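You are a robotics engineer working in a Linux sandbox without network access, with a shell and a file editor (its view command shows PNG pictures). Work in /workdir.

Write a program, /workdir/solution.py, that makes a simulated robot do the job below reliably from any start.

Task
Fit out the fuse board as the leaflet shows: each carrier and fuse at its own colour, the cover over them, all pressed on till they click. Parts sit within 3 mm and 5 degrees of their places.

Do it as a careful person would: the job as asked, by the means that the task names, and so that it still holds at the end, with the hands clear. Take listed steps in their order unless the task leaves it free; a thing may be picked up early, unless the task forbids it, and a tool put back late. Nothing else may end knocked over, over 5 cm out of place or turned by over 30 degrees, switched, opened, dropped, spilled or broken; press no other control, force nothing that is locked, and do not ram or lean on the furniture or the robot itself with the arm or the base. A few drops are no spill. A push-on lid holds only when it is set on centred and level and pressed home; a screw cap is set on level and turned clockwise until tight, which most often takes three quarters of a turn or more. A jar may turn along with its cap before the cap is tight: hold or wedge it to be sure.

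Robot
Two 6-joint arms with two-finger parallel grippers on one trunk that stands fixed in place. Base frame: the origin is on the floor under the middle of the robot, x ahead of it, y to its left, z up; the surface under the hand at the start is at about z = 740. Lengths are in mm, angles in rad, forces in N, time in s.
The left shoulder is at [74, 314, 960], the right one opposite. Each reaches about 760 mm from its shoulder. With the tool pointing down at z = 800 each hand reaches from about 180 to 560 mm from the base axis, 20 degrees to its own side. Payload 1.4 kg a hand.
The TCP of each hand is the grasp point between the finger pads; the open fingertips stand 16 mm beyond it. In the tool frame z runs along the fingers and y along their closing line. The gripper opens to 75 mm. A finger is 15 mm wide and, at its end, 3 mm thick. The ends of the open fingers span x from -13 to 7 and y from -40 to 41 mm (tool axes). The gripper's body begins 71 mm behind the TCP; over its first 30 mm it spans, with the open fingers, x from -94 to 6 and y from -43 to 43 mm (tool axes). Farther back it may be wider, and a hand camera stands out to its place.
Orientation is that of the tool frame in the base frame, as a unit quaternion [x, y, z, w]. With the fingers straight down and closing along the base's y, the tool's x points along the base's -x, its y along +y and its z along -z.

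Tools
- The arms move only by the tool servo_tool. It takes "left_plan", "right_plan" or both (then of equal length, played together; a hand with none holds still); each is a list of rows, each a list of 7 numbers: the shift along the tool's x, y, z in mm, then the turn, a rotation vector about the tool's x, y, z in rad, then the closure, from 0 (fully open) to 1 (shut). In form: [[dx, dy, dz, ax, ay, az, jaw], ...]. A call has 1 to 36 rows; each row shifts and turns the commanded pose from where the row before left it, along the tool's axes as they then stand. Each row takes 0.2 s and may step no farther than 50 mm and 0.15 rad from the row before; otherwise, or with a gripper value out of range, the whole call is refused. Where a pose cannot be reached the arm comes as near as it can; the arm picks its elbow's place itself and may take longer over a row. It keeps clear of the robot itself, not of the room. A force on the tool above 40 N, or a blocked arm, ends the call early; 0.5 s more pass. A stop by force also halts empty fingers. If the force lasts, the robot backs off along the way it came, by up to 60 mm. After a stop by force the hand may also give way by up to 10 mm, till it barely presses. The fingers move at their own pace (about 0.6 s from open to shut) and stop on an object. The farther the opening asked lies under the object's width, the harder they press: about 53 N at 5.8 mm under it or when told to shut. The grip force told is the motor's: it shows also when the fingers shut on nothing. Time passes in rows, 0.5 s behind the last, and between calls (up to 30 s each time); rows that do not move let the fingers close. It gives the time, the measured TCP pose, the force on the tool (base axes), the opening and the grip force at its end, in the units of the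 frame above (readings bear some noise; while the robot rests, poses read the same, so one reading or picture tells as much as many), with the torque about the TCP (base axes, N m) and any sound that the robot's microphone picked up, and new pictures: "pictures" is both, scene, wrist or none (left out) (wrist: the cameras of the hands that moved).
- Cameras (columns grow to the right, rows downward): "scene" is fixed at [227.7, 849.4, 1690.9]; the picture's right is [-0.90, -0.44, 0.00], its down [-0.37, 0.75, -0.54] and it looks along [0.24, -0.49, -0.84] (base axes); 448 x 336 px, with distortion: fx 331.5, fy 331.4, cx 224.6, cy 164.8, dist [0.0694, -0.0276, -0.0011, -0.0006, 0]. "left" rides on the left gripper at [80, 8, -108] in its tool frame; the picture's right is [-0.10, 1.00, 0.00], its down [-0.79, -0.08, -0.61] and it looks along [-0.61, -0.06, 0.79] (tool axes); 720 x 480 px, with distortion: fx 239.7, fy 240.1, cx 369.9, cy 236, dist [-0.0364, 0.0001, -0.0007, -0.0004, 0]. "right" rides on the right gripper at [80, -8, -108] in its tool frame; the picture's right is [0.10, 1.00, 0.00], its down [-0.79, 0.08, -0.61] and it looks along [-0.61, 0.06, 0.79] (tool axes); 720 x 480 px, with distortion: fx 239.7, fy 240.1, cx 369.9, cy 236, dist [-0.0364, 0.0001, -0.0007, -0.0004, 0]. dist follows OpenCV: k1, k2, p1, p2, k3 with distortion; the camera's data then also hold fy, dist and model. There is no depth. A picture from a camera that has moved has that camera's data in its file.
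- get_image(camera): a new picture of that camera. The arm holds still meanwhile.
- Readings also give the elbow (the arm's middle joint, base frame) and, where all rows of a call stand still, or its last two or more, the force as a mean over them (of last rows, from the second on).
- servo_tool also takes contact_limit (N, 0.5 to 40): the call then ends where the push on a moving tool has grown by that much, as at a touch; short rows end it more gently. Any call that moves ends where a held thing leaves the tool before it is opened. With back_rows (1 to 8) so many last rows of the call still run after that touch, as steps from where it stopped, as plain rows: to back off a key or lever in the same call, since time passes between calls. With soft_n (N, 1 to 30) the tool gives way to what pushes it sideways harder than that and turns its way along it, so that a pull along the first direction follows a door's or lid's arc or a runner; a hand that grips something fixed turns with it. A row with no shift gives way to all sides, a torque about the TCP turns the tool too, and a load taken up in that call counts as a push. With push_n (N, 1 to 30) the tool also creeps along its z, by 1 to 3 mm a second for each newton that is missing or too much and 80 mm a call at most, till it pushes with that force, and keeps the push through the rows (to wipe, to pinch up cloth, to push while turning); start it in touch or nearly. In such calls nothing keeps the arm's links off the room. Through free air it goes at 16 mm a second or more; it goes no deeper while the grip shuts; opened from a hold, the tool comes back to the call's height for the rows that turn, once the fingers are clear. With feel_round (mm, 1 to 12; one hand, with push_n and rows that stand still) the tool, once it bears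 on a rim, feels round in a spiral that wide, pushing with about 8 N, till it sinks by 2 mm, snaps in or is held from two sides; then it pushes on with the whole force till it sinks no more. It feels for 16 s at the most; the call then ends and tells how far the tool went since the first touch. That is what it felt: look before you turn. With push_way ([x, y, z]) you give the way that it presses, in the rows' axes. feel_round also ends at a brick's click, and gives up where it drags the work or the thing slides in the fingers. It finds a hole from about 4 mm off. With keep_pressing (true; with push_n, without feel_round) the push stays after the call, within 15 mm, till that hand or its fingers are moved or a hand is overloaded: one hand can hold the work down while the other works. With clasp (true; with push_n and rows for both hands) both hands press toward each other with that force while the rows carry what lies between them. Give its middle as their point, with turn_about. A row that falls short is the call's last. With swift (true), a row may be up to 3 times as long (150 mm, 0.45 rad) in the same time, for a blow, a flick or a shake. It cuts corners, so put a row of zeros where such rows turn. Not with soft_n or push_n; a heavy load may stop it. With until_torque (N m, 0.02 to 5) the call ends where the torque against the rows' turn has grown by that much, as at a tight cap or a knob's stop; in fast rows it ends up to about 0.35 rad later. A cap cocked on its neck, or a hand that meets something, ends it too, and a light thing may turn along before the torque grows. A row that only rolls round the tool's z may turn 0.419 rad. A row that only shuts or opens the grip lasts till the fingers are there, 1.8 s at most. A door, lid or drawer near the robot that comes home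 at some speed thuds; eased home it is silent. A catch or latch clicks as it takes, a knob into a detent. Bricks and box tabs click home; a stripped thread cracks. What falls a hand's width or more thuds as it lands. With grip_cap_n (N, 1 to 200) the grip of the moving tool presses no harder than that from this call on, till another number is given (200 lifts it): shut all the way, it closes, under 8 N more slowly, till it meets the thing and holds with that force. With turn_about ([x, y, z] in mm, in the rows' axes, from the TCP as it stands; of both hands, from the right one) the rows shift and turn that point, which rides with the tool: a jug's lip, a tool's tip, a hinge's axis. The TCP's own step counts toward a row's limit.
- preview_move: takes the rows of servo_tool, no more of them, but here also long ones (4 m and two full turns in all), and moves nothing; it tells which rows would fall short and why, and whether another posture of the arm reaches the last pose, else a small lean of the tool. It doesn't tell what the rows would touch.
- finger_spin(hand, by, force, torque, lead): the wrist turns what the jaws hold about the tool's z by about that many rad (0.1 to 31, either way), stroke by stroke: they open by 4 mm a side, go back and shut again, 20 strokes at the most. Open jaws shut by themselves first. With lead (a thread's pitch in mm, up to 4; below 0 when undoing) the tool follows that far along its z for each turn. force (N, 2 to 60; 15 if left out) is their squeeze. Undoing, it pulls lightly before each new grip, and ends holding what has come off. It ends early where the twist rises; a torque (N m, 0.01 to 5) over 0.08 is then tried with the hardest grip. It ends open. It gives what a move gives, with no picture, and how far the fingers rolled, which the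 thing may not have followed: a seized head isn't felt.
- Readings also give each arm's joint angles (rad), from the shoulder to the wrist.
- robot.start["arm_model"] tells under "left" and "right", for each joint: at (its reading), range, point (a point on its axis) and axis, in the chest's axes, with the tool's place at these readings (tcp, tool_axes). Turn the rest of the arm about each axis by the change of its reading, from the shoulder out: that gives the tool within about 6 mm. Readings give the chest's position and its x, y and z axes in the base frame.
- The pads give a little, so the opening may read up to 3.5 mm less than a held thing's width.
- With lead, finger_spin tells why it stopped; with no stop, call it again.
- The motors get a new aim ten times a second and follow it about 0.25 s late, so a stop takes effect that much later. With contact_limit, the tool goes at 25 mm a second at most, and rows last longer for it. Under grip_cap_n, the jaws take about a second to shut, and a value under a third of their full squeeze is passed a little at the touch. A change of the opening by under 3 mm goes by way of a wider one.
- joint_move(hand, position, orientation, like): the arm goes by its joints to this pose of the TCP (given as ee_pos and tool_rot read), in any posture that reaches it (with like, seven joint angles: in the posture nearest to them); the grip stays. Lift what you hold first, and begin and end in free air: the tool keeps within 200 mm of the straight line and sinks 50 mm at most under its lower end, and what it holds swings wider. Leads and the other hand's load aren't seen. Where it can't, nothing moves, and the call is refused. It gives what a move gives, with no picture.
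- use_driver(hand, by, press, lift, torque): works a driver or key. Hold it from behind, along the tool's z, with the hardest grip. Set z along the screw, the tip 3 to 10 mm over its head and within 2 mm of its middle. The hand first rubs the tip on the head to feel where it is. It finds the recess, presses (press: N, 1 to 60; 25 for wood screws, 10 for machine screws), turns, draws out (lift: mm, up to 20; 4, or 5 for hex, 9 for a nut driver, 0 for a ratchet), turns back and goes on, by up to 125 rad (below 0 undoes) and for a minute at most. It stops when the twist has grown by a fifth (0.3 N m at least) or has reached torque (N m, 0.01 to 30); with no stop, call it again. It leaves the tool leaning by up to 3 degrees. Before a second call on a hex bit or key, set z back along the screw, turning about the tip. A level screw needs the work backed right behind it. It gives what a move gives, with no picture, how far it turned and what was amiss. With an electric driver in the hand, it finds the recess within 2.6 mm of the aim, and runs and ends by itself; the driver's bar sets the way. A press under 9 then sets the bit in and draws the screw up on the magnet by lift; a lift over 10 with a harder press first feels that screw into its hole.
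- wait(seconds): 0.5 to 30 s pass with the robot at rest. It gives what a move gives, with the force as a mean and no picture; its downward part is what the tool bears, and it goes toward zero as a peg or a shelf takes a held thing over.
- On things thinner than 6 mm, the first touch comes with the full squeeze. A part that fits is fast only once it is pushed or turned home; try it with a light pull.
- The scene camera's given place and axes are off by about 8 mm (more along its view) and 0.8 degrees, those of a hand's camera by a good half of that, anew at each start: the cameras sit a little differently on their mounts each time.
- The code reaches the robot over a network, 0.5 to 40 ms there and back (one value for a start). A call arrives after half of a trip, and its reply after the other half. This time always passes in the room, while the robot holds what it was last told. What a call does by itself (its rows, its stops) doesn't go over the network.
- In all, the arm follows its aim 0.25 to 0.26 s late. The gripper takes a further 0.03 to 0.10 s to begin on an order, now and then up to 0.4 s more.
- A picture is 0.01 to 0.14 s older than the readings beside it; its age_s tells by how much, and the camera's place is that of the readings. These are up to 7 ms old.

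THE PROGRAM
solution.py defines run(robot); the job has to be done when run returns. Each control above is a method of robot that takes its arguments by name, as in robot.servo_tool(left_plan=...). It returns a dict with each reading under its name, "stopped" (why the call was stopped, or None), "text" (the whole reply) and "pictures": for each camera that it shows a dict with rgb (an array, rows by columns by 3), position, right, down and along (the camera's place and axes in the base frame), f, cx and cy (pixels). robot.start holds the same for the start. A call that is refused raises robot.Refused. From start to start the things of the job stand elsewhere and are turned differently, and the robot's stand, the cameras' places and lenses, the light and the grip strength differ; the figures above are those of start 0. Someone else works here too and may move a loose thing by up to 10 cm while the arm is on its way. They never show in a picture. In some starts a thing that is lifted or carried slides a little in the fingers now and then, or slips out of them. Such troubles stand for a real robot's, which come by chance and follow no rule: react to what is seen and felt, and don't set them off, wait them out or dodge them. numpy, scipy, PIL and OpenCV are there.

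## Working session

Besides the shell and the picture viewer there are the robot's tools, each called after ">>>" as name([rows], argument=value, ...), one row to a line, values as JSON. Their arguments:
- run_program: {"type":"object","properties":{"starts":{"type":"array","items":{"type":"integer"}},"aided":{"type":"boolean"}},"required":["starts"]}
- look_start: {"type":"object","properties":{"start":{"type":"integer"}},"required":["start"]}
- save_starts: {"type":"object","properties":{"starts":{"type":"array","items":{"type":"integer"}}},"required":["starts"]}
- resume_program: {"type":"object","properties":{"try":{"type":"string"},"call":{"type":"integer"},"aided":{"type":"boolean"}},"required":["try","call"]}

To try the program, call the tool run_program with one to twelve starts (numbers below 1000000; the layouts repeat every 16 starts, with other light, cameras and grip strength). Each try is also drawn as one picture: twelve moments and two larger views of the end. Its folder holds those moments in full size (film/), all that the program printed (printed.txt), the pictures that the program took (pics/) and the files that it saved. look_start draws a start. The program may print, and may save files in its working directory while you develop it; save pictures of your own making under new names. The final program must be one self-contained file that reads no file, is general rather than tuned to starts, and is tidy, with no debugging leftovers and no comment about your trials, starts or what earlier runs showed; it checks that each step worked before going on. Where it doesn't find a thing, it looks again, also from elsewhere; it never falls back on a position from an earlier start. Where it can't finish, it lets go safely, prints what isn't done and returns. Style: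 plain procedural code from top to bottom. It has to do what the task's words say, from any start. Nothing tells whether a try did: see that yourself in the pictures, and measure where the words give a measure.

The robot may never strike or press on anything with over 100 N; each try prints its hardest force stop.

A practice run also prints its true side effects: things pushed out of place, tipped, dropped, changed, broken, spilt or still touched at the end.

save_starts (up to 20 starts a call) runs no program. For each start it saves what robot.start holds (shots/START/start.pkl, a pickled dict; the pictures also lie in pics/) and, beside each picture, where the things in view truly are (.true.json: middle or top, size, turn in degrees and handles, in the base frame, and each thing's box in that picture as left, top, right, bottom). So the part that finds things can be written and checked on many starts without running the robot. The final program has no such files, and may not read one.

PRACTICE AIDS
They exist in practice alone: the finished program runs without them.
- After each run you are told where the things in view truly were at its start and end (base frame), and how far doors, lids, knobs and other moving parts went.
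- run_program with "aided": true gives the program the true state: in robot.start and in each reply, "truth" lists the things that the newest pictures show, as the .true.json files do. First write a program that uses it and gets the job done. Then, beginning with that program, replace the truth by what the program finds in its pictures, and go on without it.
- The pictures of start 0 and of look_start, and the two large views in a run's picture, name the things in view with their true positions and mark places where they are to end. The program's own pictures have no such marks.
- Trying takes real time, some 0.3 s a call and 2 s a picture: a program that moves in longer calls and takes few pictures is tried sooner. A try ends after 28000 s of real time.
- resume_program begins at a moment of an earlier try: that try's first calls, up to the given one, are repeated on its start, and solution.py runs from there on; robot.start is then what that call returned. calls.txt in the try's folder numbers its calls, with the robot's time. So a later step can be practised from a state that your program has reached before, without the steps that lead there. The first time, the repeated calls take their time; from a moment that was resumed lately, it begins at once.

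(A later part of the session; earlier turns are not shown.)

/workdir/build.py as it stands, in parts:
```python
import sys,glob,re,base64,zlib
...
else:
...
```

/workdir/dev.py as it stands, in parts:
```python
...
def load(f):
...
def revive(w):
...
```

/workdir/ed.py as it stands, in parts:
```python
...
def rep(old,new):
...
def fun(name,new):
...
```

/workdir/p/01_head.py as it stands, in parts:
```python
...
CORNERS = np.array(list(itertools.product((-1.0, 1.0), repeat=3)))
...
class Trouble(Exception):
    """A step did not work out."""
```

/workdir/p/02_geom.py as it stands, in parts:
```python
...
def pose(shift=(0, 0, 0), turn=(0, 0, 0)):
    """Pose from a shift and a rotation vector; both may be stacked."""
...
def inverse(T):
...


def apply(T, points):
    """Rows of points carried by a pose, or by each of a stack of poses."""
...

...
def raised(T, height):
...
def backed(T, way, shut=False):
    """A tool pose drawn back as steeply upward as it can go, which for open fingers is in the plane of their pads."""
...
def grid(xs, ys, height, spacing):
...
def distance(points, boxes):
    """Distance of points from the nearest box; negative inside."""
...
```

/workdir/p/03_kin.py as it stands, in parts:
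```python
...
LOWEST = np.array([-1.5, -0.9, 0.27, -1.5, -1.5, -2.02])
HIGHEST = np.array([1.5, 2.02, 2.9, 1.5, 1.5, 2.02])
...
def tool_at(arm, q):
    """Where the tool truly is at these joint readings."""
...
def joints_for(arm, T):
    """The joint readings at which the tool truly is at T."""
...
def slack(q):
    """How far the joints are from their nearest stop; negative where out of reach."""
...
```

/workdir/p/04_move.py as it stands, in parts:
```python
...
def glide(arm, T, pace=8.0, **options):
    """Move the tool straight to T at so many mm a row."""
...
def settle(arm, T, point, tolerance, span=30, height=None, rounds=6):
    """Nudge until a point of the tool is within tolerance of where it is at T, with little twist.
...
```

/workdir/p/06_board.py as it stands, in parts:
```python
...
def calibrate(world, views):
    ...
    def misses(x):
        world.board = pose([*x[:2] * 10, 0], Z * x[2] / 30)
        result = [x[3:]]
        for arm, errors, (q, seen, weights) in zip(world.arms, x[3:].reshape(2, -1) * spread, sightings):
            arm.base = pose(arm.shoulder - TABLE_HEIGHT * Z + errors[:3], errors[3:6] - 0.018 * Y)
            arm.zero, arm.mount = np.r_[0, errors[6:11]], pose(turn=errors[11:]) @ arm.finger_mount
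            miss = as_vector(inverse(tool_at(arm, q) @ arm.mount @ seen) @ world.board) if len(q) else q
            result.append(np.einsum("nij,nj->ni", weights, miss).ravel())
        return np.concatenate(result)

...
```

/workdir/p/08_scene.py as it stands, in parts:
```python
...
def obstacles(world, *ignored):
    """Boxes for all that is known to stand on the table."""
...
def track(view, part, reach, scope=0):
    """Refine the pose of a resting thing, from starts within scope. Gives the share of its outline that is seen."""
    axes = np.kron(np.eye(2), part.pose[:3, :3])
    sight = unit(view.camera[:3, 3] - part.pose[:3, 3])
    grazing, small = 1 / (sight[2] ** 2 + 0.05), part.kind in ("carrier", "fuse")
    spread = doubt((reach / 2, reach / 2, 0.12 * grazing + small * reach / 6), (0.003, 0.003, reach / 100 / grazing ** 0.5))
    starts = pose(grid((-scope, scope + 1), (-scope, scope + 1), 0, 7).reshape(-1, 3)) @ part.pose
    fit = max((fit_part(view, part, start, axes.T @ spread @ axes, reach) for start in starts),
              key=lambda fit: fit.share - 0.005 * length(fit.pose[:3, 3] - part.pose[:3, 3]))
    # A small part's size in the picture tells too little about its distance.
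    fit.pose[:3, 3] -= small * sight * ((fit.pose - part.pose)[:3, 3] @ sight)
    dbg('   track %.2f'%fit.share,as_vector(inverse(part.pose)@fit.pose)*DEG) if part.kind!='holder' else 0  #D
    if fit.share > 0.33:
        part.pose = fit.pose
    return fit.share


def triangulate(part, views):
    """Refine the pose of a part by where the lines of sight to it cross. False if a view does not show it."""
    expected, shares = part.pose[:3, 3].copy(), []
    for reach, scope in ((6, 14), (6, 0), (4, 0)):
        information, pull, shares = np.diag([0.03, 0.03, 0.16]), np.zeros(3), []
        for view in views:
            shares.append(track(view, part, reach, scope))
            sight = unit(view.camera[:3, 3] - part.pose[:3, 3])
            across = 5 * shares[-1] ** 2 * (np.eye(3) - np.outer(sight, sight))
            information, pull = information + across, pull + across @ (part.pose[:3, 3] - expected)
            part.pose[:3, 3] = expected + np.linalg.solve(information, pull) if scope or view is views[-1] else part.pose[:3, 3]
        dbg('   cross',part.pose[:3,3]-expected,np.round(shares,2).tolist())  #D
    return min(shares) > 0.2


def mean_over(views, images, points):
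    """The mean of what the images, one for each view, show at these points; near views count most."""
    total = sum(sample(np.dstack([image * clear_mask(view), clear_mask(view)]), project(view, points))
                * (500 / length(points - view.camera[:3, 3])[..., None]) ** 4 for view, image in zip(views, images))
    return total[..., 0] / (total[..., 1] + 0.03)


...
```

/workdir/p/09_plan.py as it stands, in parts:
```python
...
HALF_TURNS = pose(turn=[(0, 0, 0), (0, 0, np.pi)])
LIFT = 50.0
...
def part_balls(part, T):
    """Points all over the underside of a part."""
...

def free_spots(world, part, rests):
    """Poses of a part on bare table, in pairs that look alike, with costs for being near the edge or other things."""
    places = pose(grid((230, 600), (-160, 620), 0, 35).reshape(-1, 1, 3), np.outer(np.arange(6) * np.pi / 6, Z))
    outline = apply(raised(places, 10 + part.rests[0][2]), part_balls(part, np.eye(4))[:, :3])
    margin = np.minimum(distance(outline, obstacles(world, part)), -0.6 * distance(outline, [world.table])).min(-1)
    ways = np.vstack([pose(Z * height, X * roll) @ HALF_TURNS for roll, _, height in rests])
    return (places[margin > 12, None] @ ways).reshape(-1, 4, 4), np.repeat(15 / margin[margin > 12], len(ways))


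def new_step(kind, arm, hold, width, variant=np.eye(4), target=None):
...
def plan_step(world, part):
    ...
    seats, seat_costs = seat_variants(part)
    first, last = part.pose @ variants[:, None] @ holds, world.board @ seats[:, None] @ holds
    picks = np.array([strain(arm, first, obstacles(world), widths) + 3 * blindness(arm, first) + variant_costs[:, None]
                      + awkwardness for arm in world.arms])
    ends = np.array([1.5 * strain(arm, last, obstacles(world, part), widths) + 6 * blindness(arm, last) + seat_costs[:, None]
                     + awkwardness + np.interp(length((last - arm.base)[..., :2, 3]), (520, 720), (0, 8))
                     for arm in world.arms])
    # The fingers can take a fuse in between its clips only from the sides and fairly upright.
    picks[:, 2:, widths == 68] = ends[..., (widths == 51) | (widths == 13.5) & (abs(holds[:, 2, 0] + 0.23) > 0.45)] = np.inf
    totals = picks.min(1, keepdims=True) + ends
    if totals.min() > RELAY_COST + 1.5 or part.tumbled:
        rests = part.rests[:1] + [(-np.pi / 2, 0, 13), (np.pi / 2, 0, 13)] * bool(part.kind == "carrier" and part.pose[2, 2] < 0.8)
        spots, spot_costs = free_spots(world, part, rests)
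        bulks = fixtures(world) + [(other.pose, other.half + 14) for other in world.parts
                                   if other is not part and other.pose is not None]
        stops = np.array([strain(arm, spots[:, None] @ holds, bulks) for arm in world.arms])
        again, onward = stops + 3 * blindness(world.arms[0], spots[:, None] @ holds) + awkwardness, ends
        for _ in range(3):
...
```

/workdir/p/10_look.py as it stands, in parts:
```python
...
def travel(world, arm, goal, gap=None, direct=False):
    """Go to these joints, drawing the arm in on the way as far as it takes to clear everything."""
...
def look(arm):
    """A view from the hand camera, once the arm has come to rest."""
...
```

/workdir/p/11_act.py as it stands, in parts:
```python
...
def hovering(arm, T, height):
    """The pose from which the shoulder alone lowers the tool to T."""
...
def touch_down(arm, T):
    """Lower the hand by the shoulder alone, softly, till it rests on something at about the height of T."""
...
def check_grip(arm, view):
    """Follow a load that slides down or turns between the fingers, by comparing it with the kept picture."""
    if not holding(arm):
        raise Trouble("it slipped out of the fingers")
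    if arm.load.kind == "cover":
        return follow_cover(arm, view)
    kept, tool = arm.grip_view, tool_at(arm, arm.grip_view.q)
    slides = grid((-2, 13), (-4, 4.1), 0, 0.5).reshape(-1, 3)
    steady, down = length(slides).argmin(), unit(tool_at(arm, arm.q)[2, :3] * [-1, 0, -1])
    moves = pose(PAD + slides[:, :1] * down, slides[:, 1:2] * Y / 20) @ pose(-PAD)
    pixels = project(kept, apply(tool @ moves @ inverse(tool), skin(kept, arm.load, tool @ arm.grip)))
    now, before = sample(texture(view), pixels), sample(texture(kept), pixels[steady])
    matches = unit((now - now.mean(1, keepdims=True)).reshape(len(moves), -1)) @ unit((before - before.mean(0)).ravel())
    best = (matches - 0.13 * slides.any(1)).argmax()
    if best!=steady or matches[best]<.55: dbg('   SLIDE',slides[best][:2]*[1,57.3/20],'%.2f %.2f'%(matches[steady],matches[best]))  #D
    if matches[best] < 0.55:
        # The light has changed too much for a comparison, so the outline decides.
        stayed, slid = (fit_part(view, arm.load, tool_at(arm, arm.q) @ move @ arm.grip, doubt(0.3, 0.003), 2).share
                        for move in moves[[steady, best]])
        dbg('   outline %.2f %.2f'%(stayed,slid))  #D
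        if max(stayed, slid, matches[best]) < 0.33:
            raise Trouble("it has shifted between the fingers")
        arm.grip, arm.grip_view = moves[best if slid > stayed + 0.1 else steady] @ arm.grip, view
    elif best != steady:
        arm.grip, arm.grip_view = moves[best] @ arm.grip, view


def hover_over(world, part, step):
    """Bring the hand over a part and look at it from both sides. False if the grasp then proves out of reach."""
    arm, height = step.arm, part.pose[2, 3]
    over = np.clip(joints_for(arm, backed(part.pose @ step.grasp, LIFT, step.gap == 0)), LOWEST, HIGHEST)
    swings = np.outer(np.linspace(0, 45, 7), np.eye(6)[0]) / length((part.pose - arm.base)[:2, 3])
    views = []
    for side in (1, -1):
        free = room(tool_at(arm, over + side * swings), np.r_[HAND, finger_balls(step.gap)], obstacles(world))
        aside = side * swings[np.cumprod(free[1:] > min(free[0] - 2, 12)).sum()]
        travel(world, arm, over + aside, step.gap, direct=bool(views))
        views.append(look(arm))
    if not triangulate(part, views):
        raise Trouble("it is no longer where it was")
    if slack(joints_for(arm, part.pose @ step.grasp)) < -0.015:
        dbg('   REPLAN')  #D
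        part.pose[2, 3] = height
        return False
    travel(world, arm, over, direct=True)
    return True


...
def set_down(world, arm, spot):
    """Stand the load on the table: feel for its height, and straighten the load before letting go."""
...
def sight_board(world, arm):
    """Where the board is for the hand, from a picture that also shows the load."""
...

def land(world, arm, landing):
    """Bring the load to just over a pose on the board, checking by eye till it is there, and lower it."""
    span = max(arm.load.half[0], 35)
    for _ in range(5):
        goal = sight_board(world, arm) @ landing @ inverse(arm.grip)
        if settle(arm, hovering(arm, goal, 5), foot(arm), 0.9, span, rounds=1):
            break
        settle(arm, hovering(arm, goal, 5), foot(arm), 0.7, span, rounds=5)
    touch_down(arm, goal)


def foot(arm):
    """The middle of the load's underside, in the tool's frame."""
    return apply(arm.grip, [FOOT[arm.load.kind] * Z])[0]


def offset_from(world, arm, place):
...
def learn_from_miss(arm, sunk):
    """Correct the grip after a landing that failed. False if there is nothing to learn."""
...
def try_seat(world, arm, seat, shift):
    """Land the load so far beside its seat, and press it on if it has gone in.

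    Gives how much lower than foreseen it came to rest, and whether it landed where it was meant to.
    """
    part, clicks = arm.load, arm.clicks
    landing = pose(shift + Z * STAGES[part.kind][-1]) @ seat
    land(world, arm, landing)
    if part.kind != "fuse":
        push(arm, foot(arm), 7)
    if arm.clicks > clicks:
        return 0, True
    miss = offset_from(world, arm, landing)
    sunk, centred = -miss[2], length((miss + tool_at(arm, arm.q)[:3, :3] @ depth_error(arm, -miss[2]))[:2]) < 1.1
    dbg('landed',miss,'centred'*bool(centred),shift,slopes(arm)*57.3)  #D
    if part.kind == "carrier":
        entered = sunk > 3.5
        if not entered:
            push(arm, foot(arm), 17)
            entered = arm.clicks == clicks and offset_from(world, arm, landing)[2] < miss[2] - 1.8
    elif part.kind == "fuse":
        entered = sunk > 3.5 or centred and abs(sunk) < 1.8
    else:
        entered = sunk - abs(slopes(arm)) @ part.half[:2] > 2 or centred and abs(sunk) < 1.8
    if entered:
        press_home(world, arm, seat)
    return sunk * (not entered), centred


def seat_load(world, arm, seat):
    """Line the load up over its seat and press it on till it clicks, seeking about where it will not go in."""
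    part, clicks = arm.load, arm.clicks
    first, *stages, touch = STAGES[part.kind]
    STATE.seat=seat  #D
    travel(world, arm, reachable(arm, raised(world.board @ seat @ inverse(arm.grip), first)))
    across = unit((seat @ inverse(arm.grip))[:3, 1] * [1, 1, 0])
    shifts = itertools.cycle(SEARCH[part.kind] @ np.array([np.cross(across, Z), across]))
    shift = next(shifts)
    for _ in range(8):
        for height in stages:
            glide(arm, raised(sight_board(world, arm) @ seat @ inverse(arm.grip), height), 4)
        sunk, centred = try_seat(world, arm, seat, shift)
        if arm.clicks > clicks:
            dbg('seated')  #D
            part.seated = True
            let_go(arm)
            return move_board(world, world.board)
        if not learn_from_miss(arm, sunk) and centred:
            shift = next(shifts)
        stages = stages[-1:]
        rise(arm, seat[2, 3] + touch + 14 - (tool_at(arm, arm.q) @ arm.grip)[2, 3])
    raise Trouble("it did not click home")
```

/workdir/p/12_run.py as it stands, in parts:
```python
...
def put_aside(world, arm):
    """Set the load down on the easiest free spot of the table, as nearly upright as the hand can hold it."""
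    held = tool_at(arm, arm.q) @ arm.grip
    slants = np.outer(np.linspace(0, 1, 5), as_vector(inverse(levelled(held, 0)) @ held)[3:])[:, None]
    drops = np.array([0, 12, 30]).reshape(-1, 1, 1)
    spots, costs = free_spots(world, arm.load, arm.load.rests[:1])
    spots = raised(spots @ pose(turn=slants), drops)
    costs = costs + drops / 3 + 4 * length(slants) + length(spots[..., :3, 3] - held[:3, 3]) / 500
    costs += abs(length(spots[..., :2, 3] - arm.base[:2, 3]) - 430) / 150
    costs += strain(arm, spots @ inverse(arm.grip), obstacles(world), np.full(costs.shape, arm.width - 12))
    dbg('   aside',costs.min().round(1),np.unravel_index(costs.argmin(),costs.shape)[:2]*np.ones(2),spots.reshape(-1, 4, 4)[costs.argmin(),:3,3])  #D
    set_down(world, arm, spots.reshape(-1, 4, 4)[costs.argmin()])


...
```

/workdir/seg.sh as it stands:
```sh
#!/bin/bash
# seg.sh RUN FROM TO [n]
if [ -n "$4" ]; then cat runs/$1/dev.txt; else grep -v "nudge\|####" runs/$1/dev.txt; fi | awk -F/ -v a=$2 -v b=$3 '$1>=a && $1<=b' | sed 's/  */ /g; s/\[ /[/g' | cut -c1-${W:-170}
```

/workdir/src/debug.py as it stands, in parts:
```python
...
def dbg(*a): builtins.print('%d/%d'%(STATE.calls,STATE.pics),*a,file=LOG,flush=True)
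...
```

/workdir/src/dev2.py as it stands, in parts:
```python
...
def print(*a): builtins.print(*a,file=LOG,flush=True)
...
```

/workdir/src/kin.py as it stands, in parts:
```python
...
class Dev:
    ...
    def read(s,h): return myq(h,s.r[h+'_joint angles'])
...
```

```bash
cd /workdir && cat dev.py | head -30; ls runs/049_start141/ck* | tail -30 | tr '\n' ' '; ls runs/049_start141/film; cat > t76.py <<'E'
import sys,pickle,glob,cv2,numpy as np
from dev import *
def draw(w):
    im=np.full((380,300,3),255,np.uint8)
    P=lambda p:np.int32(np.c_[(p[:,0]-100)/3,(800-p[:,1])/3.3])
    for bs,c in(([w.table],(200,200,200)),(obstacles(w),(0,0,0))):
        for T,h in bs: cv2.polylines(im,[cv2.convexHull(P(apply(T,CORNERS*h)))],True,c)
    s,c=free_spots(w,w.parts[8],w.parts[8].rests[:1])
    for p in P(s[:,:3,3]): cv2.circle(im,tuple(p.tolist()),2,(0,160,0),-1)
    print(w.table[0][:2,3]-w.table[1][:2],w.table[0][:2,3]+w.table[1][:2],len(s))
    return im
ims=[]
for r in sys.argv[1:]:
    f=max(glob.glob('runs/%s/ck*.pkl'%r),key=lambda f:int(f.split('ck')[1][:-4]))
    ims.append(draw(revive(pickle.load(open(f,'rb')))))
cv2.imwrite('v/a.png',np.hstack(ims))
E
python3 t76.py 049_start141 049_start135 045_start131 045_start134
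```

```text
import glob,pickle,sys,os
for f in sorted(glob.glob('/workdir/p/0*.py'))+sorted(glob.glob('/workdir/p/1*.py')): exec(compile(open(f).read(),f,'exec'))
np.set_printoptions(suppress=True,precision=2,linewidth=220)
LOGS=sorted(glob.glob('runs/022*/log.pkl')+glob.glob('runs/014*/log.pkl'),key=lambda f:int(f.split('start')[1].split('/')[0]))
def load(f):
    st,log=pickle.load(open(f,'rb')); robot=SimpleNamespace(start=st)
    arms={'left':new_arm(robot,'left',1),'right':new_arm(robot,'right',-1)}; V=[]
    for i,e in enumerate(log):
        if e['r'].get('pictures'):
            a=arms[e['h']]; take_readings(a,e['r']); v=new_view(a,e['r']['pictures'][e['h']]); v.tag=e['tag']; v.i=i; v.lead=e['qs'][-1]-a.q
            v.truth={t['name']:t for t in e['r'].get('truth',[])}; V.append(v)
    return arms,V
def sheet(ims,cols,name='v/a.png'):
    ims=list(ims)
    while len(ims)%cols: ims.append(ims[0]*0)
    cv2.imwrite(name,np.vstack([np.hstack(ims[i:i+cols]) for i in range(0,len(ims),cols)])[...,::-1])
def crop(v,c,r,size=360,pts=(),text='',img=None):
    s=size/(2*r); M=np.array([[s,0,size/2-s*c[0]],[0,s,size/2-s*c[1]]]); im=cv2.warpAffine(np.uint8(np.clip(v.rgb,0,255)) if img is None else img,M,(size,size),flags=cv2.INTER_CUBIC)
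    for P,col in zip(pts,[(255,0,255),(0,255,255),(255,255,255)]):
        for u in np.reshape(P,(-1,2)): cv2.circle(im,tuple(np.int32((M@np.r_[u,1])*8)),8,col,-1,cv2.LINE_AA,3)
    cv2.putText(im,text,(3,13),0,.45,(255,0,255),1); return im
def ready(f):
    "calibrated views; truth mapped into the calibrated frame"
    arms,V=load(f); c='cal/'+f.split('/')[1]+'.pkl'; os.makedirs('cal',exist_ok=True); w=SimpleNamespace(arms=list(arms.values()))
    for a in w.arms:
        calibrate_camera(a,[v for v in V if v.tag=='survey' and v.arm is a])
        for v in V:
            if v.arm is a and v.tag!='survey': v.rgb*=a.balance
    if not os.path.exists(c):
        W=[]
runs/049_start141/ck1033.pkl runs/049_start141/ck108.pkl runs/049_start141/ck1084.pkl runs/049_start141/ck1130.pkl runs/049_start141/ck133.pkl runs/049_start141/ck166.pkl runs/049_start141/ck200.pkl runs/049_start141/ck240.pkl runs/049_start141/ck296.pkl runs/049_start141/ck332.pkl runs/049_start141/ck35.pkl runs/049_start141/ck359.pkl runs/049_start141/ck385.pkl runs/049_start141/ck417.pkl runs/049_start141/ck451.pkl runs/049_start141/ck482.pkl runs/049_start141/ck692.pkl runs/049_start141/ck71.pkl runs/049_start141/ck923.pkl runs/049_start141/ck974.pkl 00_0s.png
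01_59s.png
02_128s.png
03_181s.png
04_318s.png
05_508s.png
06_781s.png
07_1018s.png
08_1258s.png
09_1468s.png
10_1804s.png
11_2209s.png
[ 354. -448.] [946. 840.] 38
[ 318. -448.] [946. 848.] 102
[ 362. -456.] [946. 840.] 12
[ 246. -496.] [946. 796.] 198
```

View /workdir/v/a.png

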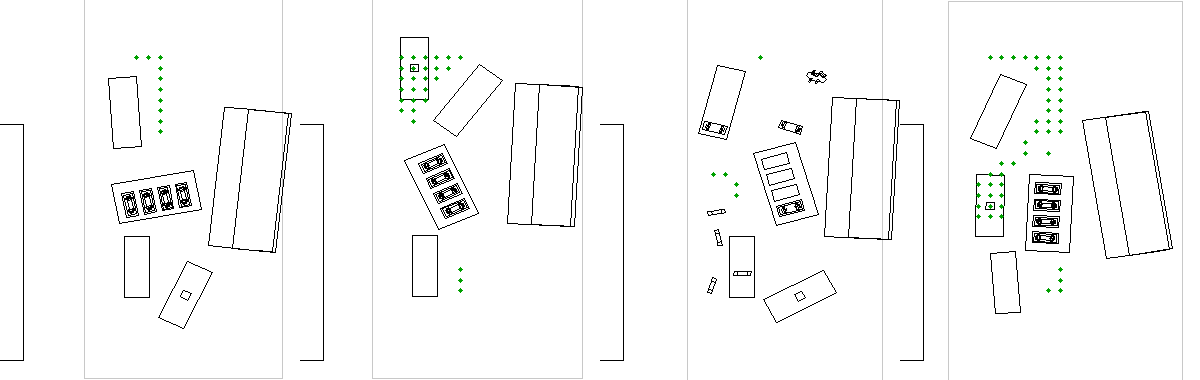

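```bash
cd /workdir && W=260 ./seg.sh 049_start141 486 545 | grep -v "track\|cross" | head -40; ./seg.sh 049_start141 905 925 | tail -12; cat t39.py
```

```text
486/167 == green fuse [405. 84. 7.] tilt 0 score [0.83] left lean -12 width 14 x 0 cost 6.1 seat roll 24 Q [-0.69, 1.05, 1.21, 1.08, -0.2, 0.84]
499/171 touched at 0.8
499/171 at grasp [-0.7 1.8 -0.1 -0. -0.1 -0.1] pad [407.9 84.8 6.8] F [-7.2, 6.4, 7.8] gap 31.3 
500/171 shut pad [407.9 84.9 6.8] F [-7.1, 4.1, 6.4] gap 12.9 
502/173 grip share 0.71 change [-1.5 0.1 -0. -0. -0. -0. ]
507/175 SLIDE [0. 0.] -0.03 -0.03
507/175 outline 0.54 0.54
507/175 off seat [-0.8 -0.1 33.5 -0. -0.1 -0.3] true [0.3 -0.9 33. ] yaw 0 tilt 13 board 150 0.74 [0.1 0.6 -0.9]
509/176 off seat [-0.6 -0.1 12.7 0. -0.1 0. ] true [0.3 -0.9 12. ] yaw 0 tilt 13 board 144 0.73 [0. 1.3 -1.1]
512/177 off seat [-1. -0.2 8.9 0. -0. -0.1] true [0.3 -0.9 8. ] yaw 0 tilt 13 board 143 0.74 [0.1 1.5 -0.9]
516/178 off seat [-0. -1.1 9.1 -0.2 -0.5 -0. ] true [1. -2.1 8. ] yaw 0 tilt 13 board 142 0.74 [-0.1 1.3 -0.9]
520/181 off seat [0.1 -0.8 7.4 -0.1 -0.4 -0.1] true [1. -2.1 7. ] yaw 0 tilt 13 board 139 0.72 [-0.5 1. -1.4]
520/181 landed [0.8 0.3 1.7] [0. 0. 0.] [-0. -23.2]
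520/181 learn [-1.1 -0.1 1.7]
522/182 off seat [1.3 4.5 21.1 -0. -0.3 -0. ] true [1.5 5. 23. ] yaw 0 tilt 13 board 154 0.75 [-0.6 -0.6 -0.3]
524/183 off seat [-0.2 2.2 12.7 0.2 -0.3 -0.1] true [-0.1 2.3 14. ] yaw 0 tilt 13 board 140 0.70 [0.3 1.2 -0.9]
529/185 off seat [1.5 -2. 13. -0.9 -0.2 -0.1] true [0.1 -1.8 14. ] yaw 0 tilt 14 board 145 0.75 [0.4 -0.3 -0.5]
533/186 off seat [-1.6 -1.8 10. -0.4 -0.5 0.1] true [-0.9 -1.6 11. ] yaw 0 tilt 13 board 142 0.74 [-0.1 0.7 -0.7]
538/187 off seat [-0.9 -0.3 9.5 -0.2 -0.6 -0.3] true [0.3 -0.9 11. ] yaw 0 tilt 13 board 141 0.73 [0.3 1.3 -0.8]
540/188 off seat [-0.4 -0.2 5.9 -0. -0.6 -0.2] true [0.5 0.1 7. ] yaw 0 tilt 13 board 140 0.73 [-0.3 2. -1.7]
540/188 landed [0.3 -0.4 0.2] centred [0. 0. 0.] [0.3 -23.1]
541/188 push 19 pad [649.3 159. 65.3] F [-13.2, 1.9, 3.0] gap 12.9 
542/188 >> servo_tool stopped in row 7 (left hand): the arm was blocked (hand on something outside); the commanded pose is now the measured one 
543/188 push 27 pad [648.8 159. 66.1] F [-4.1, 0.5, -0.8] gap 12.7 ['stops so far: 1']
543/188 learn [-0. -0. 0.]
545/189 off seat [-0.2 2.5 3.4 -0.1 -1.3 -0.4] true [-0.1 2.3 4. ] yaw 0 tilt 13 board 133 0.73 [-1. -0.2 0.2]
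909/283 off seat [1.5 -0.4 8.1 -1.1 -1.7 -0.5] true [0.3 -0.9 7. ] yaw -1 tilt 24 board 135 0.75 [-0.3 2. -1.6]
909/283 landed [0.4 0. 2.4] [-0. -1.6 0. ] [1.4 -24.1]
909/283 learn [-1.6 -0.1 2.3]
911/284 off seat [3.9 6.1 18.5 -0.5 -1.9 -0.4] true [1.9 7. 20. ] yaw -1 tilt 23 board 144 0.74 [-0.4 0.2 -0.7]
913/285 off seat [-0.7 2.3 14.4 0.2 -0. -0.2] true [-3. 2.9 16. ] yaw -1 tilt 23 board 130 0.69 [0.2 1.5 -0.9]
916/286 off seat [0.5 -1.9 13.2 -0.9 -0.7 -0.3] true [-1.9 -1.4 14. ] yaw -1 tilt 24 board 134 0.74 [-0.3 1.5 -0.8]
918/287 off seat [1. -0.8 5.7 -0.4 -0.9 -0.4] true [-1.7 -0.5 7. ] yaw -1 tilt 23 board 125 0.71 [-0.5 1.6 -1.5]
918/287 landed [0.9 -0.4 -0. ] centred [-0. -1.6 0. ] [0.7 -23.5]
919/287 >> servo_tool snap
919/287 push 19 pad [649.5 156.4 63.3] F [0.6, 0.0, 6.4] gap 12.4 snap ['stops so far: 6']
919/287 seated
923/287 letgo 0/44 0/44 0/44 0/44
from dev import *
if os.path.exists('v/a.png'): os.remove('v/a.png')
ims=[]; size=int(sys.argv[1]); R=float(sys.argv[2])
for arg in sys.argv[3:]:
    r,ii=arg.split(':'); V=views_of(r); K=sorted(V)
    for i in ii.split(','):
        i=min(K,key=lambda k:abs(k-int(i)-.1)); v=open_view(V[i]); a=v.arm; n=open_view(V[K[min(K.index(i)+1,len(K)-1)]])
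        pad=apply(tool_at(a,v.q),[PAD*(11 if v.where=='look_at' else 1)])[0]
        if a.load is None:
            k=min(range(9),key=lambda k:1e9 if v.world.parts[k].pose is None else length(v.world.parts[k].pose[:3,3]-pad)); p=v.world.parts[k]; T=p.pose if n.world.parts[k].pose is None else n.world.parts[k].pose
        else: p=a.load; T=tool_at(a,v.q)@(n.arm.grip if n.arm.load else a.grip)
        ims+=[crop(v,project(v,T[:3,3]),R,size,[outline_px(v,p,T)],text='%s %d %s'%(r[-2:],i,v.where))]
sheet(ims,1400//size)
```

```bash
cd /workdir && W=150 ./seg.sh 049_start143 228 250 n | grep -v "track\|cross" | sed -n '1,30p'; echo; W=150 ./seg.sh 049_start136 540 610 | grep -v "track\|cross" | head -32
```

```text
228/90 off seat [1.7 -0.9 19.6 1. -0.5 0.1] true [2.2 -1. 19. ] yaw -1 tilt 12 board 135 0.71 [-0.7 1. -0.1]
231/92 SLIDE [-1. -11.5] 0.70 0.84
231/92 off seat [3.5 1.7 10.9 1. -11.3 0.1] true [1.7 2.2 13. ] yaw -1 tilt 12 board 145 0.82 [1. -1.1 1.4]
232/92 nudge [0. 0. 0. -15.3 10.8 0. ] [0.1 1.4 0.3 -14.5 9.1 0.1] [0. 0. 0. -15.2 17.4 0. ]
233/92 nudge [0. 0. -0. -1.7 2.2 0. ] [1. 0.1 0. -2. 0.4 2. ] [0. 0. 0. -15.7 18.3 0. ]
234/92 nudge [0. 0. 0. 0. 4.1 2. ] [0.1 -0.2 0.2 0.3 5. 3.1] [0. 0. 0. 0. 19.2 12.9]
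235/92 nudge [0. 0. 0. 0. 0. -2.8] [-0.8 -0.2 -0.2 -0.1 -1.4 -7. ] [0. 0. 0. 0. 0. -13.3]
236/92 nudge [0. 0. 0. 0. 0. 4.7] [-1. 0.1 -0.2 -0.2 0.3 4. ] [0. 0. 0. 0. 0. 12.4]
237/92 nudge [0. 0. -0. 0. -3.8 2.1] [0.5 0.4 -0.3 -0.4 -7.2 -0.1] [0. 0. 0. 0. -21. 12.8]
237/92 REGAIN [-0.1 1. -0.1 -3.1 -0.8 -0.1]
239/93 off seat [2. -2.4 11.5 0.1 -10.9 0.2] true [0. -1.6 13. ] yaw -1 tilt 13 board 148 0.82 [0.4 -1.1 0.7]
240/93 nudge [0. 0. 0. 0. 4.4 6.2] [1.1 -0.1 -0.3 -0.3 5.3 8. ] [0. 0. 0. 0. 16.4 13.9]
241/93 nudge [0. -0. 0. 0. 1.7 0. ] [0.6 -0.3 0. 0.2 -0.2 0. ] [0. 0. 0. 0. 15.9 0. ]
242/93 nudge [0. 0. 0. 0. 3.3 0. ] [0.8 -0.4 0.1 0.3 2.8 0. ] [0. 0. 0. 0. 16.8 0. ]
243/93 nudge [0. 0. 0. 0. 2.4 0. ] [0. 0. 0. 0. 0. 0.] [0. 0. 0. 0. 17.1 0. ]
244/93 nudge [0. 0. 0. 0. 2.4 0. ] [0.2 -0.4 0.3 -0.5 3.7 -0.1] [0. 0. 0. 0. 18.3 0. ]
245/93 nudge [0. 2.5 0. 0. 0. 0. ] [0.6 0.5 -0.4 0.3 0.4 0.1] [0. 29.9 0. 0. 0. 0. ]
245/93 REGAIN [-0.1 0.4 -0.3 -3.1 -0.7 0. ]
248/95 off seat [-2.3 -1.9 14.9 -0.5 -10.7 -0.5] true [-2. -1.3 14. ] yaw -2 tilt 12 board 119 0.67 [-0.3 1.3 -0.9]
249/95 nudge [8.8 7.9 0. 0. 0. -2.2] [8.5 2.3 -0.7 0.2 -1.6 -3. ] [9. 29.7 0. 0. 0. -13.5]
250/95 nudge [0. 6.2 0. 0. 2.3 1.8] [-0.5 4.4 0.7 -0.1 1.3 3. ] [0. 31.2 0. 0. 15.8 13.5]

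541/199 off seat [-1.2 2.8 27.6 0.6 0.1 0.1] true [-0.8 3.5 27.3] yaw 0 tilt 1 board 135 0.95 [0.8 -1.4 0.5]
544/200 SWING 0.83 0.93 [-0. -0.9 0.4 -0.6 0.6 0.5]
544/200 off seat [-0.2 -0.4 19.5 -1.2 0.3 0.4] true [-0.4 0.3 19.3] yaw 0 tilt 2 board 134 0.93 [0.2 -1.5 -0.1]
544/200 landed [-0.8 0.8 0.5] [0. 0. 0.] [-0.1 -1.2]
544/200 learn [-0. -0. 0.]
546/201 off seat [-0.9 1. 33.7 -0.9 0.4 0.4] true [-1.2 2.1 33.3] yaw 0 tilt 1 board 133 0.96 [0.8 -1.9 1. ]
549/203 off seat [-0.9 3.7 34.2 0.8 0.8 -0.1] true [-0.3 4.8 33.3] yaw 0 tilt 1 board 130 0.95 [1.2 0.2 0.5]
555/203 REGAIN [0.9 1.4 -1.3 -0.4 0.2 -0. ]
557/204 off seat [-0.9 4.6 33.1 0.7 0.7 -0. ] true [-0.7 5.7 32.3] yaw 0 tilt 1 board 128 0.95 [0.6 -1.1 0.4]
563/204 REGAIN [0.2 0.6 -1.2 -0.4 0.2 0.1]
565/205 off seat [-1.2 4.8 32.6 0.7 0.8 -0.1] true [-1.6 5.3 32.3] yaw 0 tilt 2 board 129 0.96 [0.8 -0.8 0.6]
571/205 REGAIN [-0.5 0.7 -1.1 -0.5 0. 0.1]
574/207 SWING 0.76 0.90 [-0.9 -0.6 0. -1. 0.9 0.1]
574/207 off seat [-2.3 4.7 32.1 -0.6 1.8 0.2] true [-2.1 6.2 31.3] yaw 0 tilt 2 board 133 0.97 [0.9 -0.7 0.5]
580/207 REGAIN [0. -0.4 -1.1 -1.7 -0.4 -0.1]
582/208 off seat [-2.1 4.8 31.9 -0.6 1.7 0.1] true [-2.1 6.2 31.3] yaw 0 tilt 2 board 132 0.97 [0.6 -1.4 0.6]
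588/208 REGAIN [-0.9 -1.7 -1.1 -1.5 -0.4 -0.4]
592/209 SWING 0.37 0.86 [-2.3 -2.2 -0. -2.9 2.9 -0.2]
592/209 off seat [-0.9 5.8 27.6 -3.2 3.6 -0.3] true [-0.3 7.1 27.3] yaw -1 tilt 5 board 121 0.96 [0.2 -0.5 -0.3]
592/209 landed [5. 0.7 8.7] [0. 0. 0.] [-3.4 -3.3]
592/209 learn [-0. -0. 0.]
594/210 off seat [-0.7 5.1 30.6 -3.5 3.5 -0.3] true [-0.3 7.1 30.3] yaw -1 tilt 6 board 123 0.96 [1.1 -1. 0.8]
596/211 off seat [0. 2. 26.5 0. 0.2 -0.2] true [0.6 3. 26.3] yaw 0 tilt 1 board 119 0.95 [1.3 -0.3 1.1]
603/212 off seat [-1.3 2.8 26.8 0.1 0.4 -0.1] true [-0.8 3.5 26.3] yaw 0 tilt 1 board 118 0.95 [0.8 -0.7 0.7]
606/213 off seat [0.1 -0.1 4.9 -2. -0.4 -0.1] true [0.1 1.7 4.3] yaw 0 tilt 2 board 128 0.93 [0.4 -1.2 0.7]
606/213 landed [-1.1 0.2 -14.1] [0. 0. 0.] [0.6 -1.9]
607/213 push 19 pad [485.1 237.8 94.3] F [-3.7, -0.5, 3.2] gap 28.3 
608/213 >> servo_tool snap
608/213 push 27 pad [484.3 238.1 92.5] F [-2.8, 0.1, 4.9] gap 28.3 snap 
608/213 seated
```

```bash
cd /workdir && cat > e16.py <<'E'
from ed import *
import re
s=open('p/08_scene.py').read()
a=s.index('def triangulate'); b=s.index('def mean_over'); open('p/08_scene.py','w').write(s[:a]+s[b:])
rep('''    # A small part's size in the picture tells too little about its distance.
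    fit.pose[:3, 3] -= small * sight * ((fit.pose - part.pose)[:3, 3] @ sight)
''','''    if small:
        # Its size in the picture tells less about its distance than the height at which it rests.
        trust = sight * [1, 1, 40]
        fit.pose[:3, 3] -= sight * ((fit.pose - part.pose)[:3, 3] @ trust) / (sight @ trust)
''')
fun('hover_over','''def hover_over(world, part, step):
    """Bring the hand over a part and look at it. False if the grasp then proves out of reach."""
    arm = step.arm
    over = joints_for(arm, backed(part.pose @ step.grasp, LIFT, step.gap == 0))
    travel(world, arm, np.clip(over, LOWEST, HIGHEST), step.gap)
    view = look(arm)
    if max(track(view, part, 6, 14), track(view, part, 4)) < 0.25:
        raise Trouble("it is no longer where it was")
    return slack(joints_for(arm, part.pose @ step.grasp)) > -0.015
''')
rep('world.board = pose([*x[:2] * 10, 0], Z * x[2] / 30)','world.board = pose([*x[:2] * 10, 0], Z * x[2] / 30)\n        seeming = raised(world.board, 1.0)      # blur makes the board look a little larger, and so nearer')
rep('@ seen) @ world.board) if len(q)','@ seen) @ seeming) if len(q)')
fun('free_spots','''def free_spots(world, part, rests):
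    """Poses of a part on bare table, in pairs that look alike, with costs for being near the edge or other things."""
    spacing, overhang = (22, 25) if part.kind == "cover" else (35, 0)
    places = pose(grid((230, 600), (-160, 620), 0, spacing).reshape(-1, 1, 3), np.outer(np.arange(6) * np.pi / 6, Z))
    outline = apply(raised(places, 10 + part.rests[0][2]), part_balls(part, np.eye(4))[:, :3])
    margin = np.minimum(distance(outline, obstacles(world, part)), 0.6 * (overhang - distance(outline, [world.table]))).min(-1)
    ways = np.vstack([pose(Z * height, X * roll) @ HALF_TURNS for roll, _, height in rests])
    return (places[margin > 12, None] @ ways).reshape(-1, 4, 4), np.repeat(15 / margin[margin > 12], len(ways))
''')
rep('''    picks[:, 2:, widths == 68] = ends[..., (widths == 51) | (widths == 13.5) & (abs(holds[:, 2, 0] + 0.23) > 0.45)] = np.inf
''','''    picks[:, 2:, widths == 68] = ends[..., (widths == 51) | (widths == 13.5) & (abs(holds[:, 2, 0] + 0.27) > 0.42)] = np.inf
    ends += 1.5 * (widths == 68) + 30 * np.maximum(holds[:, 2, 0], 0) * (widths == 13.5)
''')
rep('best = (matches - 0.13 * slides.any(1)).argmax()','best = (matches - 0.13 * slides.any(1) - 0.02 * abs(slides[:, 1])).argmax()')
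fun('land','''def land(world, arm, landing):
    """Bring the load to just over a pose on the board, checking by eye till it is there, and lower it."""
    span, height = max(arm.load.half[0], 35), 5
    for _ in range(5):
        goal = sight_board(world, arm) @ landing @ inverse(arm.grip)
        if settle(arm, hovering(arm, goal, height), foot(arm), 0.9, span, rounds=1):
            break
        arrived = settle(arm, hovering(arm, goal, height), foot(arm), 0.7, span, rounds=5)
        above = apply(tool_at(arm, arm.q) - goal, [foot(arm)])[0, 2]
        if not arrived and above > height + 4:
            # It rests on something on its way down, and has to be lined up above that.
            height = min(above + 5, 25)
            dbg('   CAUGHT',above)  #D
            glide(arm, hovering(arm, goal, height), 4)
    touch_down(arm, goal)
''')
rep('''    Gives how much lower than foreseen it came to rest, and whether it landed where it was meant to.
''','''    Gives how much lower than foreseen it came to rest, whether it landed where it was meant to and whether it went in.
''')
rep('        return 0, True\n','        return 0, True, True\n')
rep('    return sunk * (not entered), centred\n','    return sunk, centred, entered\n')
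rep('''    shift = next(shifts)
    for _ in range(8):''','''    shift, jams = next(shifts), 0
    for _ in range(8):''')
rep('sunk, centred = try_seat(','sunk, centred, entered = try_seat(')
rep('''        if not learn_from_miss(arm, sunk) and centred:
''','''        # A load that twice seems to go in but does not click has only been misjudged in its height.
        jams += entered
        if not learn_from_miss(arm, 0 if entered and jams % 2 else sunk) and centred:
''')
rep('''    set_down(world, arm, spots.reshape(-1, 4, 4)[costs.argmin()])
''','''    set_down(world, arm, spots.reshape(-1, 4, 4)[costs.argmin()] if np.isfinite(costs).any() else arm.load.pose)
''')
rep('"""Set the load down on the easiest free spot of the table, as nearly upright as the hand can hold it."""','"""Set the load down as nearly upright as may be on the easiest free spot of the table, or else where it was."""')
E
python3 e16.py; grep -n "aside" p/12*.py; cat t58.py; python3 build.py ck=runs/045_start131/ck85.pkl only=yca parts=1 trouble=3 calls=330
```

```text
4:def put_aside(world, arm):
14:    dbg('   aside',costs.min().round(1),np.unravel_index(costs.argmin(),costs.shape)[:2]*np.ones(2),spots.reshape(-1, 4, 4)[costs.argmin(),:3,3])  #D
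23:            put_aside(world, arm)
62:                put_aside(world, step.arm)
from dev import *
import time,json
W=pickle.load(open('worlds.pkl','rb'))
def job(k):
    w=W[k]; o=[]; t=time.time(); T={}
    for f in glob.glob('shots/%d/**/*.true.json'%k,recursive=True):
        j=json.load(open(f))
        for x in (j if isinstance(j,list) else j.get('things',j)): T[x['name']]=x
    y=T['yellow fuse carrier']; w.parts[1].pose=pose(np.array(y['centre'])+[5,0,-740],Z*np.radians(y['yaw']+90))@pose(turn=X*np.radians(y['tilt']))
    for p in w.parts: p.tumbled=False
    for p in sorted(w.parts,key=lambda p:(['carrier','fuse','cover'].index(p.kind),-min(length((w.board @ p.seat - arm.base)[:3, 3]) for arm in w.arms))):
        s=p.colour[0]+':'
        for n in range(4):
            try: st=plan_step(w,p)
            except Trouble: s+='X'; break
            H=st.hold; v=as_vector(st.variant if st.variant[0,0]>0 else st.variant@HALF_TURNS[1])[3:]
            q3=min(joints_for(st.arm,p.pose@st.variant@H)[2],joints_for(st.arm,(w.board@st.seat if st.seat is not None else st.spot if st.square else p.pose)@H)[2])
            G=(w.board@st.seat if st.seat is not None else st.spot if st.square else p.pose)@H; l1,l2=[round(np.degrees(np.arcsin(-A[2,0]))) for A in (p.pose@st.variant@H,G)]
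            s+='%s%s%s%s%s(%.1f)'%(st.arm.name[0].upper(),l1 if abs(l1-l2)<4 else '%d>%d'%(l1,l2),'e' if st.width>40 else 'c' if st.width<12 else '','~' if length(v)>.01 else '','!%.2f'%q3 if q3<.85 else '',st.cost)
            if not st.square: s+='PINCH%s'%st.choice; break
            if st.seat is not None: break
            p.pose=st.spot
        p.pose=w.board@p.seat; o.append(s)
    print(k,' '.join(o),round(time.time()-t),flush=True)
from multiprocessing import Pool
Pool(2).map(job,list(map(int,sys.argv[1:])) or list(W))
1832 lines
```

>>> resume_program(try="045_start131", call=85, aided=true)

```text
start 131: the program ran to its end; ended at 529 s after 103 calls; force stops 0; side effects: none; picture: runs/050_start131/film.png
truly, at the start (base frame, mm): slate fuse board middle [651.0, 199.0, 758.0], turned 106.0 degrees; green fuse carrier middle [454.0, 439.0, 769.0], turned -104.0 degrees; green fuse middle [449.0, 14.0, 747.0], turned -170.0 degrees; yellow fuse carrier middle [747.0, 580.0, 761.0], turned 105.0 degrees; yellow fuse middle [425.0, -143.0, 747.0], turned -16.0 degrees; red fuse carrier middle [440.0, 381.0, 769.0], turned -104.0 degrees; red fuse middle [444.0, 100.0, 747.0], turned -78.0 degrees; blue fuse carrier middle [666.0, 383.0, 761.0], turned 70.0 degrees; blue fuse middle [515.0, -103.0, 757.0], turned -90.0 degrees; clear fuse cover middle [685.0, -175.0, 783.0], turned 29.0 degrees; carrier holder middle [462.0, 468.0, 751.0], turned -104.0 degrees
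truly, at the end (base frame, mm): slate fuse board middle [651.0, 199.0, 758.0], turned 106.0 degrees; green fuse carrier middle [665.0, 119.0, 784.0], turned -74.0 degrees; green fuse middle [449.0, 14.0, 747.0], turned -170.0 degrees; yellow fuse carrier middle [747.0, 580.0, 761.0], turned 105.0 degrees; yellow fuse middle [425.0, -143.0, 747.0], turned -16.0 degrees; red fuse carrier middle [440.0, 381.0, 769.0], turned -104.0 degrees; red fuse middle [444.0, 100.0, 747.0], turned -78.0 degrees; blue fuse carrier middle [666.0, 383.0, 761.0], turned 70.0 degrees; blue fuse middle [515.0, -103.0, 757.0], turned -90.0 degrees; clear fuse cover middle [685.0, -175.0, 783.0], turned 29.0 degrees; carrier holder middle [462.0, 468.0, 751.0], turned -104.0 degrees; leaflet middle [875.0, 266.0, 873.0], turned -93.0 degrees
yellow carrier: the fingers did not close on it squarely; looking again
yellow carrier: the fingers did not close on it squarely; looking again
yellow carrier: the fingers did not close on it squarely; looking again
yellow carrier: the fingers did not close on it squarely; looking again
```

```bash
cd /workdir && W=230 ./seg.sh 050_start131 85 135 | head -34; python3 t39.py 340 70 050_start131:2,3,4,5
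```

```text
89/2 == yellow carrier [750.9 570.5 21. ] tilt 0 score [0.54] left lean 51 width 28 x -28 cost 14.4 PINCH [-28.0, 9.0, 1.05, 0.45, 0.61, 2.39, 22.17] Q [0.34, 1.45, 0.61, 0.09, -0.05, 0.45]
92/4 track 0.50 [3.5 3. 0.3 0. -0. 1.2]
92/4 track 0.52 [-0.4 -0.3 -0. -0. -0. 0.5]
95/6 track 0.62 [-7.5 0.5 -1.5 -0. -0. 0.1]
96/6 at grasp [-1.1 -0.3 -5.5 0.4 0.7 -0. ] pad [714.9 565.3 32. ] F [-11.1, -5.3, 1.4] gap 46.0 
97/6 shut pad [717.2 566.2 35.8] F [-11.0, -4.7, 1.5] gap 0.0 
97/6 !! yellow carrier the fingers did not close on it squarely [None, None]
101/6 letgo 0/21 0/21 0/21 0/21
121/15 == yellow carrier [754.4 570.8 21. ] tilt 1 score [0.59] left lean 51 width 28 x -28 cost 15.2 PINCH [-28.0, 9.0, 1.05, 0.45, 0.54, 2.24, 22.17] Q [0.34, 1.48, 0.54, 0.13, -0.05, 0.45]
123/16 track 0.65 [-1.4 -0.3 -0.1 0. -0. 0.6]
123/16 track 0.33 [1.1 0.2 0.1 -0. 0. -0.1]
125/17 track 0.79 [-6.4 4.1 -1.4 -0. 0. -0.2]
126/17 at grasp [-15.8 7. -4.9 -0.5 -1.4 -0.1] pad [722.9 568. 45.7] F [7.2, 1.2, -0.4] gap 46.3 
127/17 shut pad [722.8 568. 45.4] F [6.3, 2.3, -0.4] gap 0.3 
127/17 !! yellow carrier the fingers did not close on it squarely [None, None]
131/17 letgo 0/21 0/21 0/21 0/21
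```

View /workdir/v/a.png

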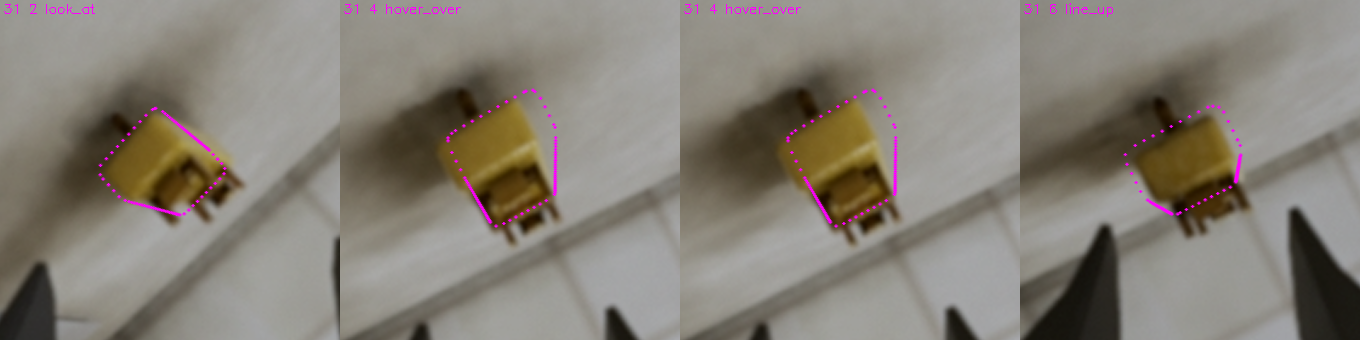

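```bash
cd /workdir && cat > t77.py <<'E'
import pickle,glob,numpy as np
seen=set()
for f in sorted(glob.glob('runs/0[34]*/views.pkl')):
    try: V=pickle.load(open(f,'rb'))
    except Exception: continue
    last={}; s=f.split('start')[1].split('/')[0]; touched=set()
    for v in V:
        for t in v.truth or []:
            c=np.array(t['centre']); n=t['name']
            if n in last and n not in touched and np.linalg.norm(c-last[n])>20:
                touched.add(n)
                if abs(c[2]-last[n][2])<12 and np.linalg.norm(c-last[n])<115 and (s,n) not in seen:
                    r=lambda c:min(np.hypot(c[0]-60,c[1]-y) for y in(300,-300)); seen.add((s,n))
                    print(s,int(s)%16,n,last[n][:2],c[:2],'r %.0f>%.0f'%(r(last[n]),r(c)),'tilt',t['tilt'],v.where)
            last[n]=c
E
python3 t77.py; grep -n "FINGER_OUTLINE =" -A3 p/05*.py
```

```text
2 2 yellow fuse carrier [465. 458.] [435. 377.] r 435>383 tilt 90 pick_up
7 7 yellow fuse carrier [570. 673.] [564. 643.] r 632>610 tilt 90 pick_up
10 10 green fuse carrier [430. 493.] [452. 583.] r 417>483 tilt 90 pick_up
10 10 red fuse carrier [499. 474.] [497. 448.] r 472>461 tilt 90 look_around
11 11 yellow fuse carrier [576. 674.] [535. 738.] r 637>646 tilt 90 pick_up
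5 5 yellow fuse carrier [460. 646.] [484. 651.] r 529>550 tilt 90 look_around
102 6 yellow fuse carrier [432. 607.] [381. 609.] r 482>446 tilt 0 look_around
115 3 yellow fuse carrier [747. 580.] [725. 667.] r 742>760 tilt 90 look_at
122 10 yellow fuse carrier [644. 755.] [656. 778.] r 740>764 tilt 90 look_around
122 10 green fuse carrier [430. 493.] [403. 491.] r 417>393 tilt 90 pick_up
131 3 yellow fuse carrier [747. 580.] [768. 565.] r 742>756 tilt 90 look_around
135 7 yellow fuse carrier [570. 673.] [548. 749.] r 632>663 tilt 90 hover_over
136 8 yellow fuse carrier [515. 559.] [499. 611.] r 524>538 tilt 90 look_at
141 13 yellow fuse carrier [619. 630.] [637. 625.] r 649>662 tilt 90 look_around
4:FINGER_OUTLINE = np.array([(-58, 0.8, -60), (-42, 0.7, -35), (-19.3, 0.5, 0), (-5.3, 0.5, 16), (5.4, 0.5, 16), (5.4, 2, 16),
5-                           (7.2, 6.8, -13), (7.6, 24, -54), (7.6, 24, -64)])
6-PALM_OUTLINE = np.array([(9, -62, -62), (9, 62, -62), (-10, 42, -125), (-10, -42, -125)])
7-
```

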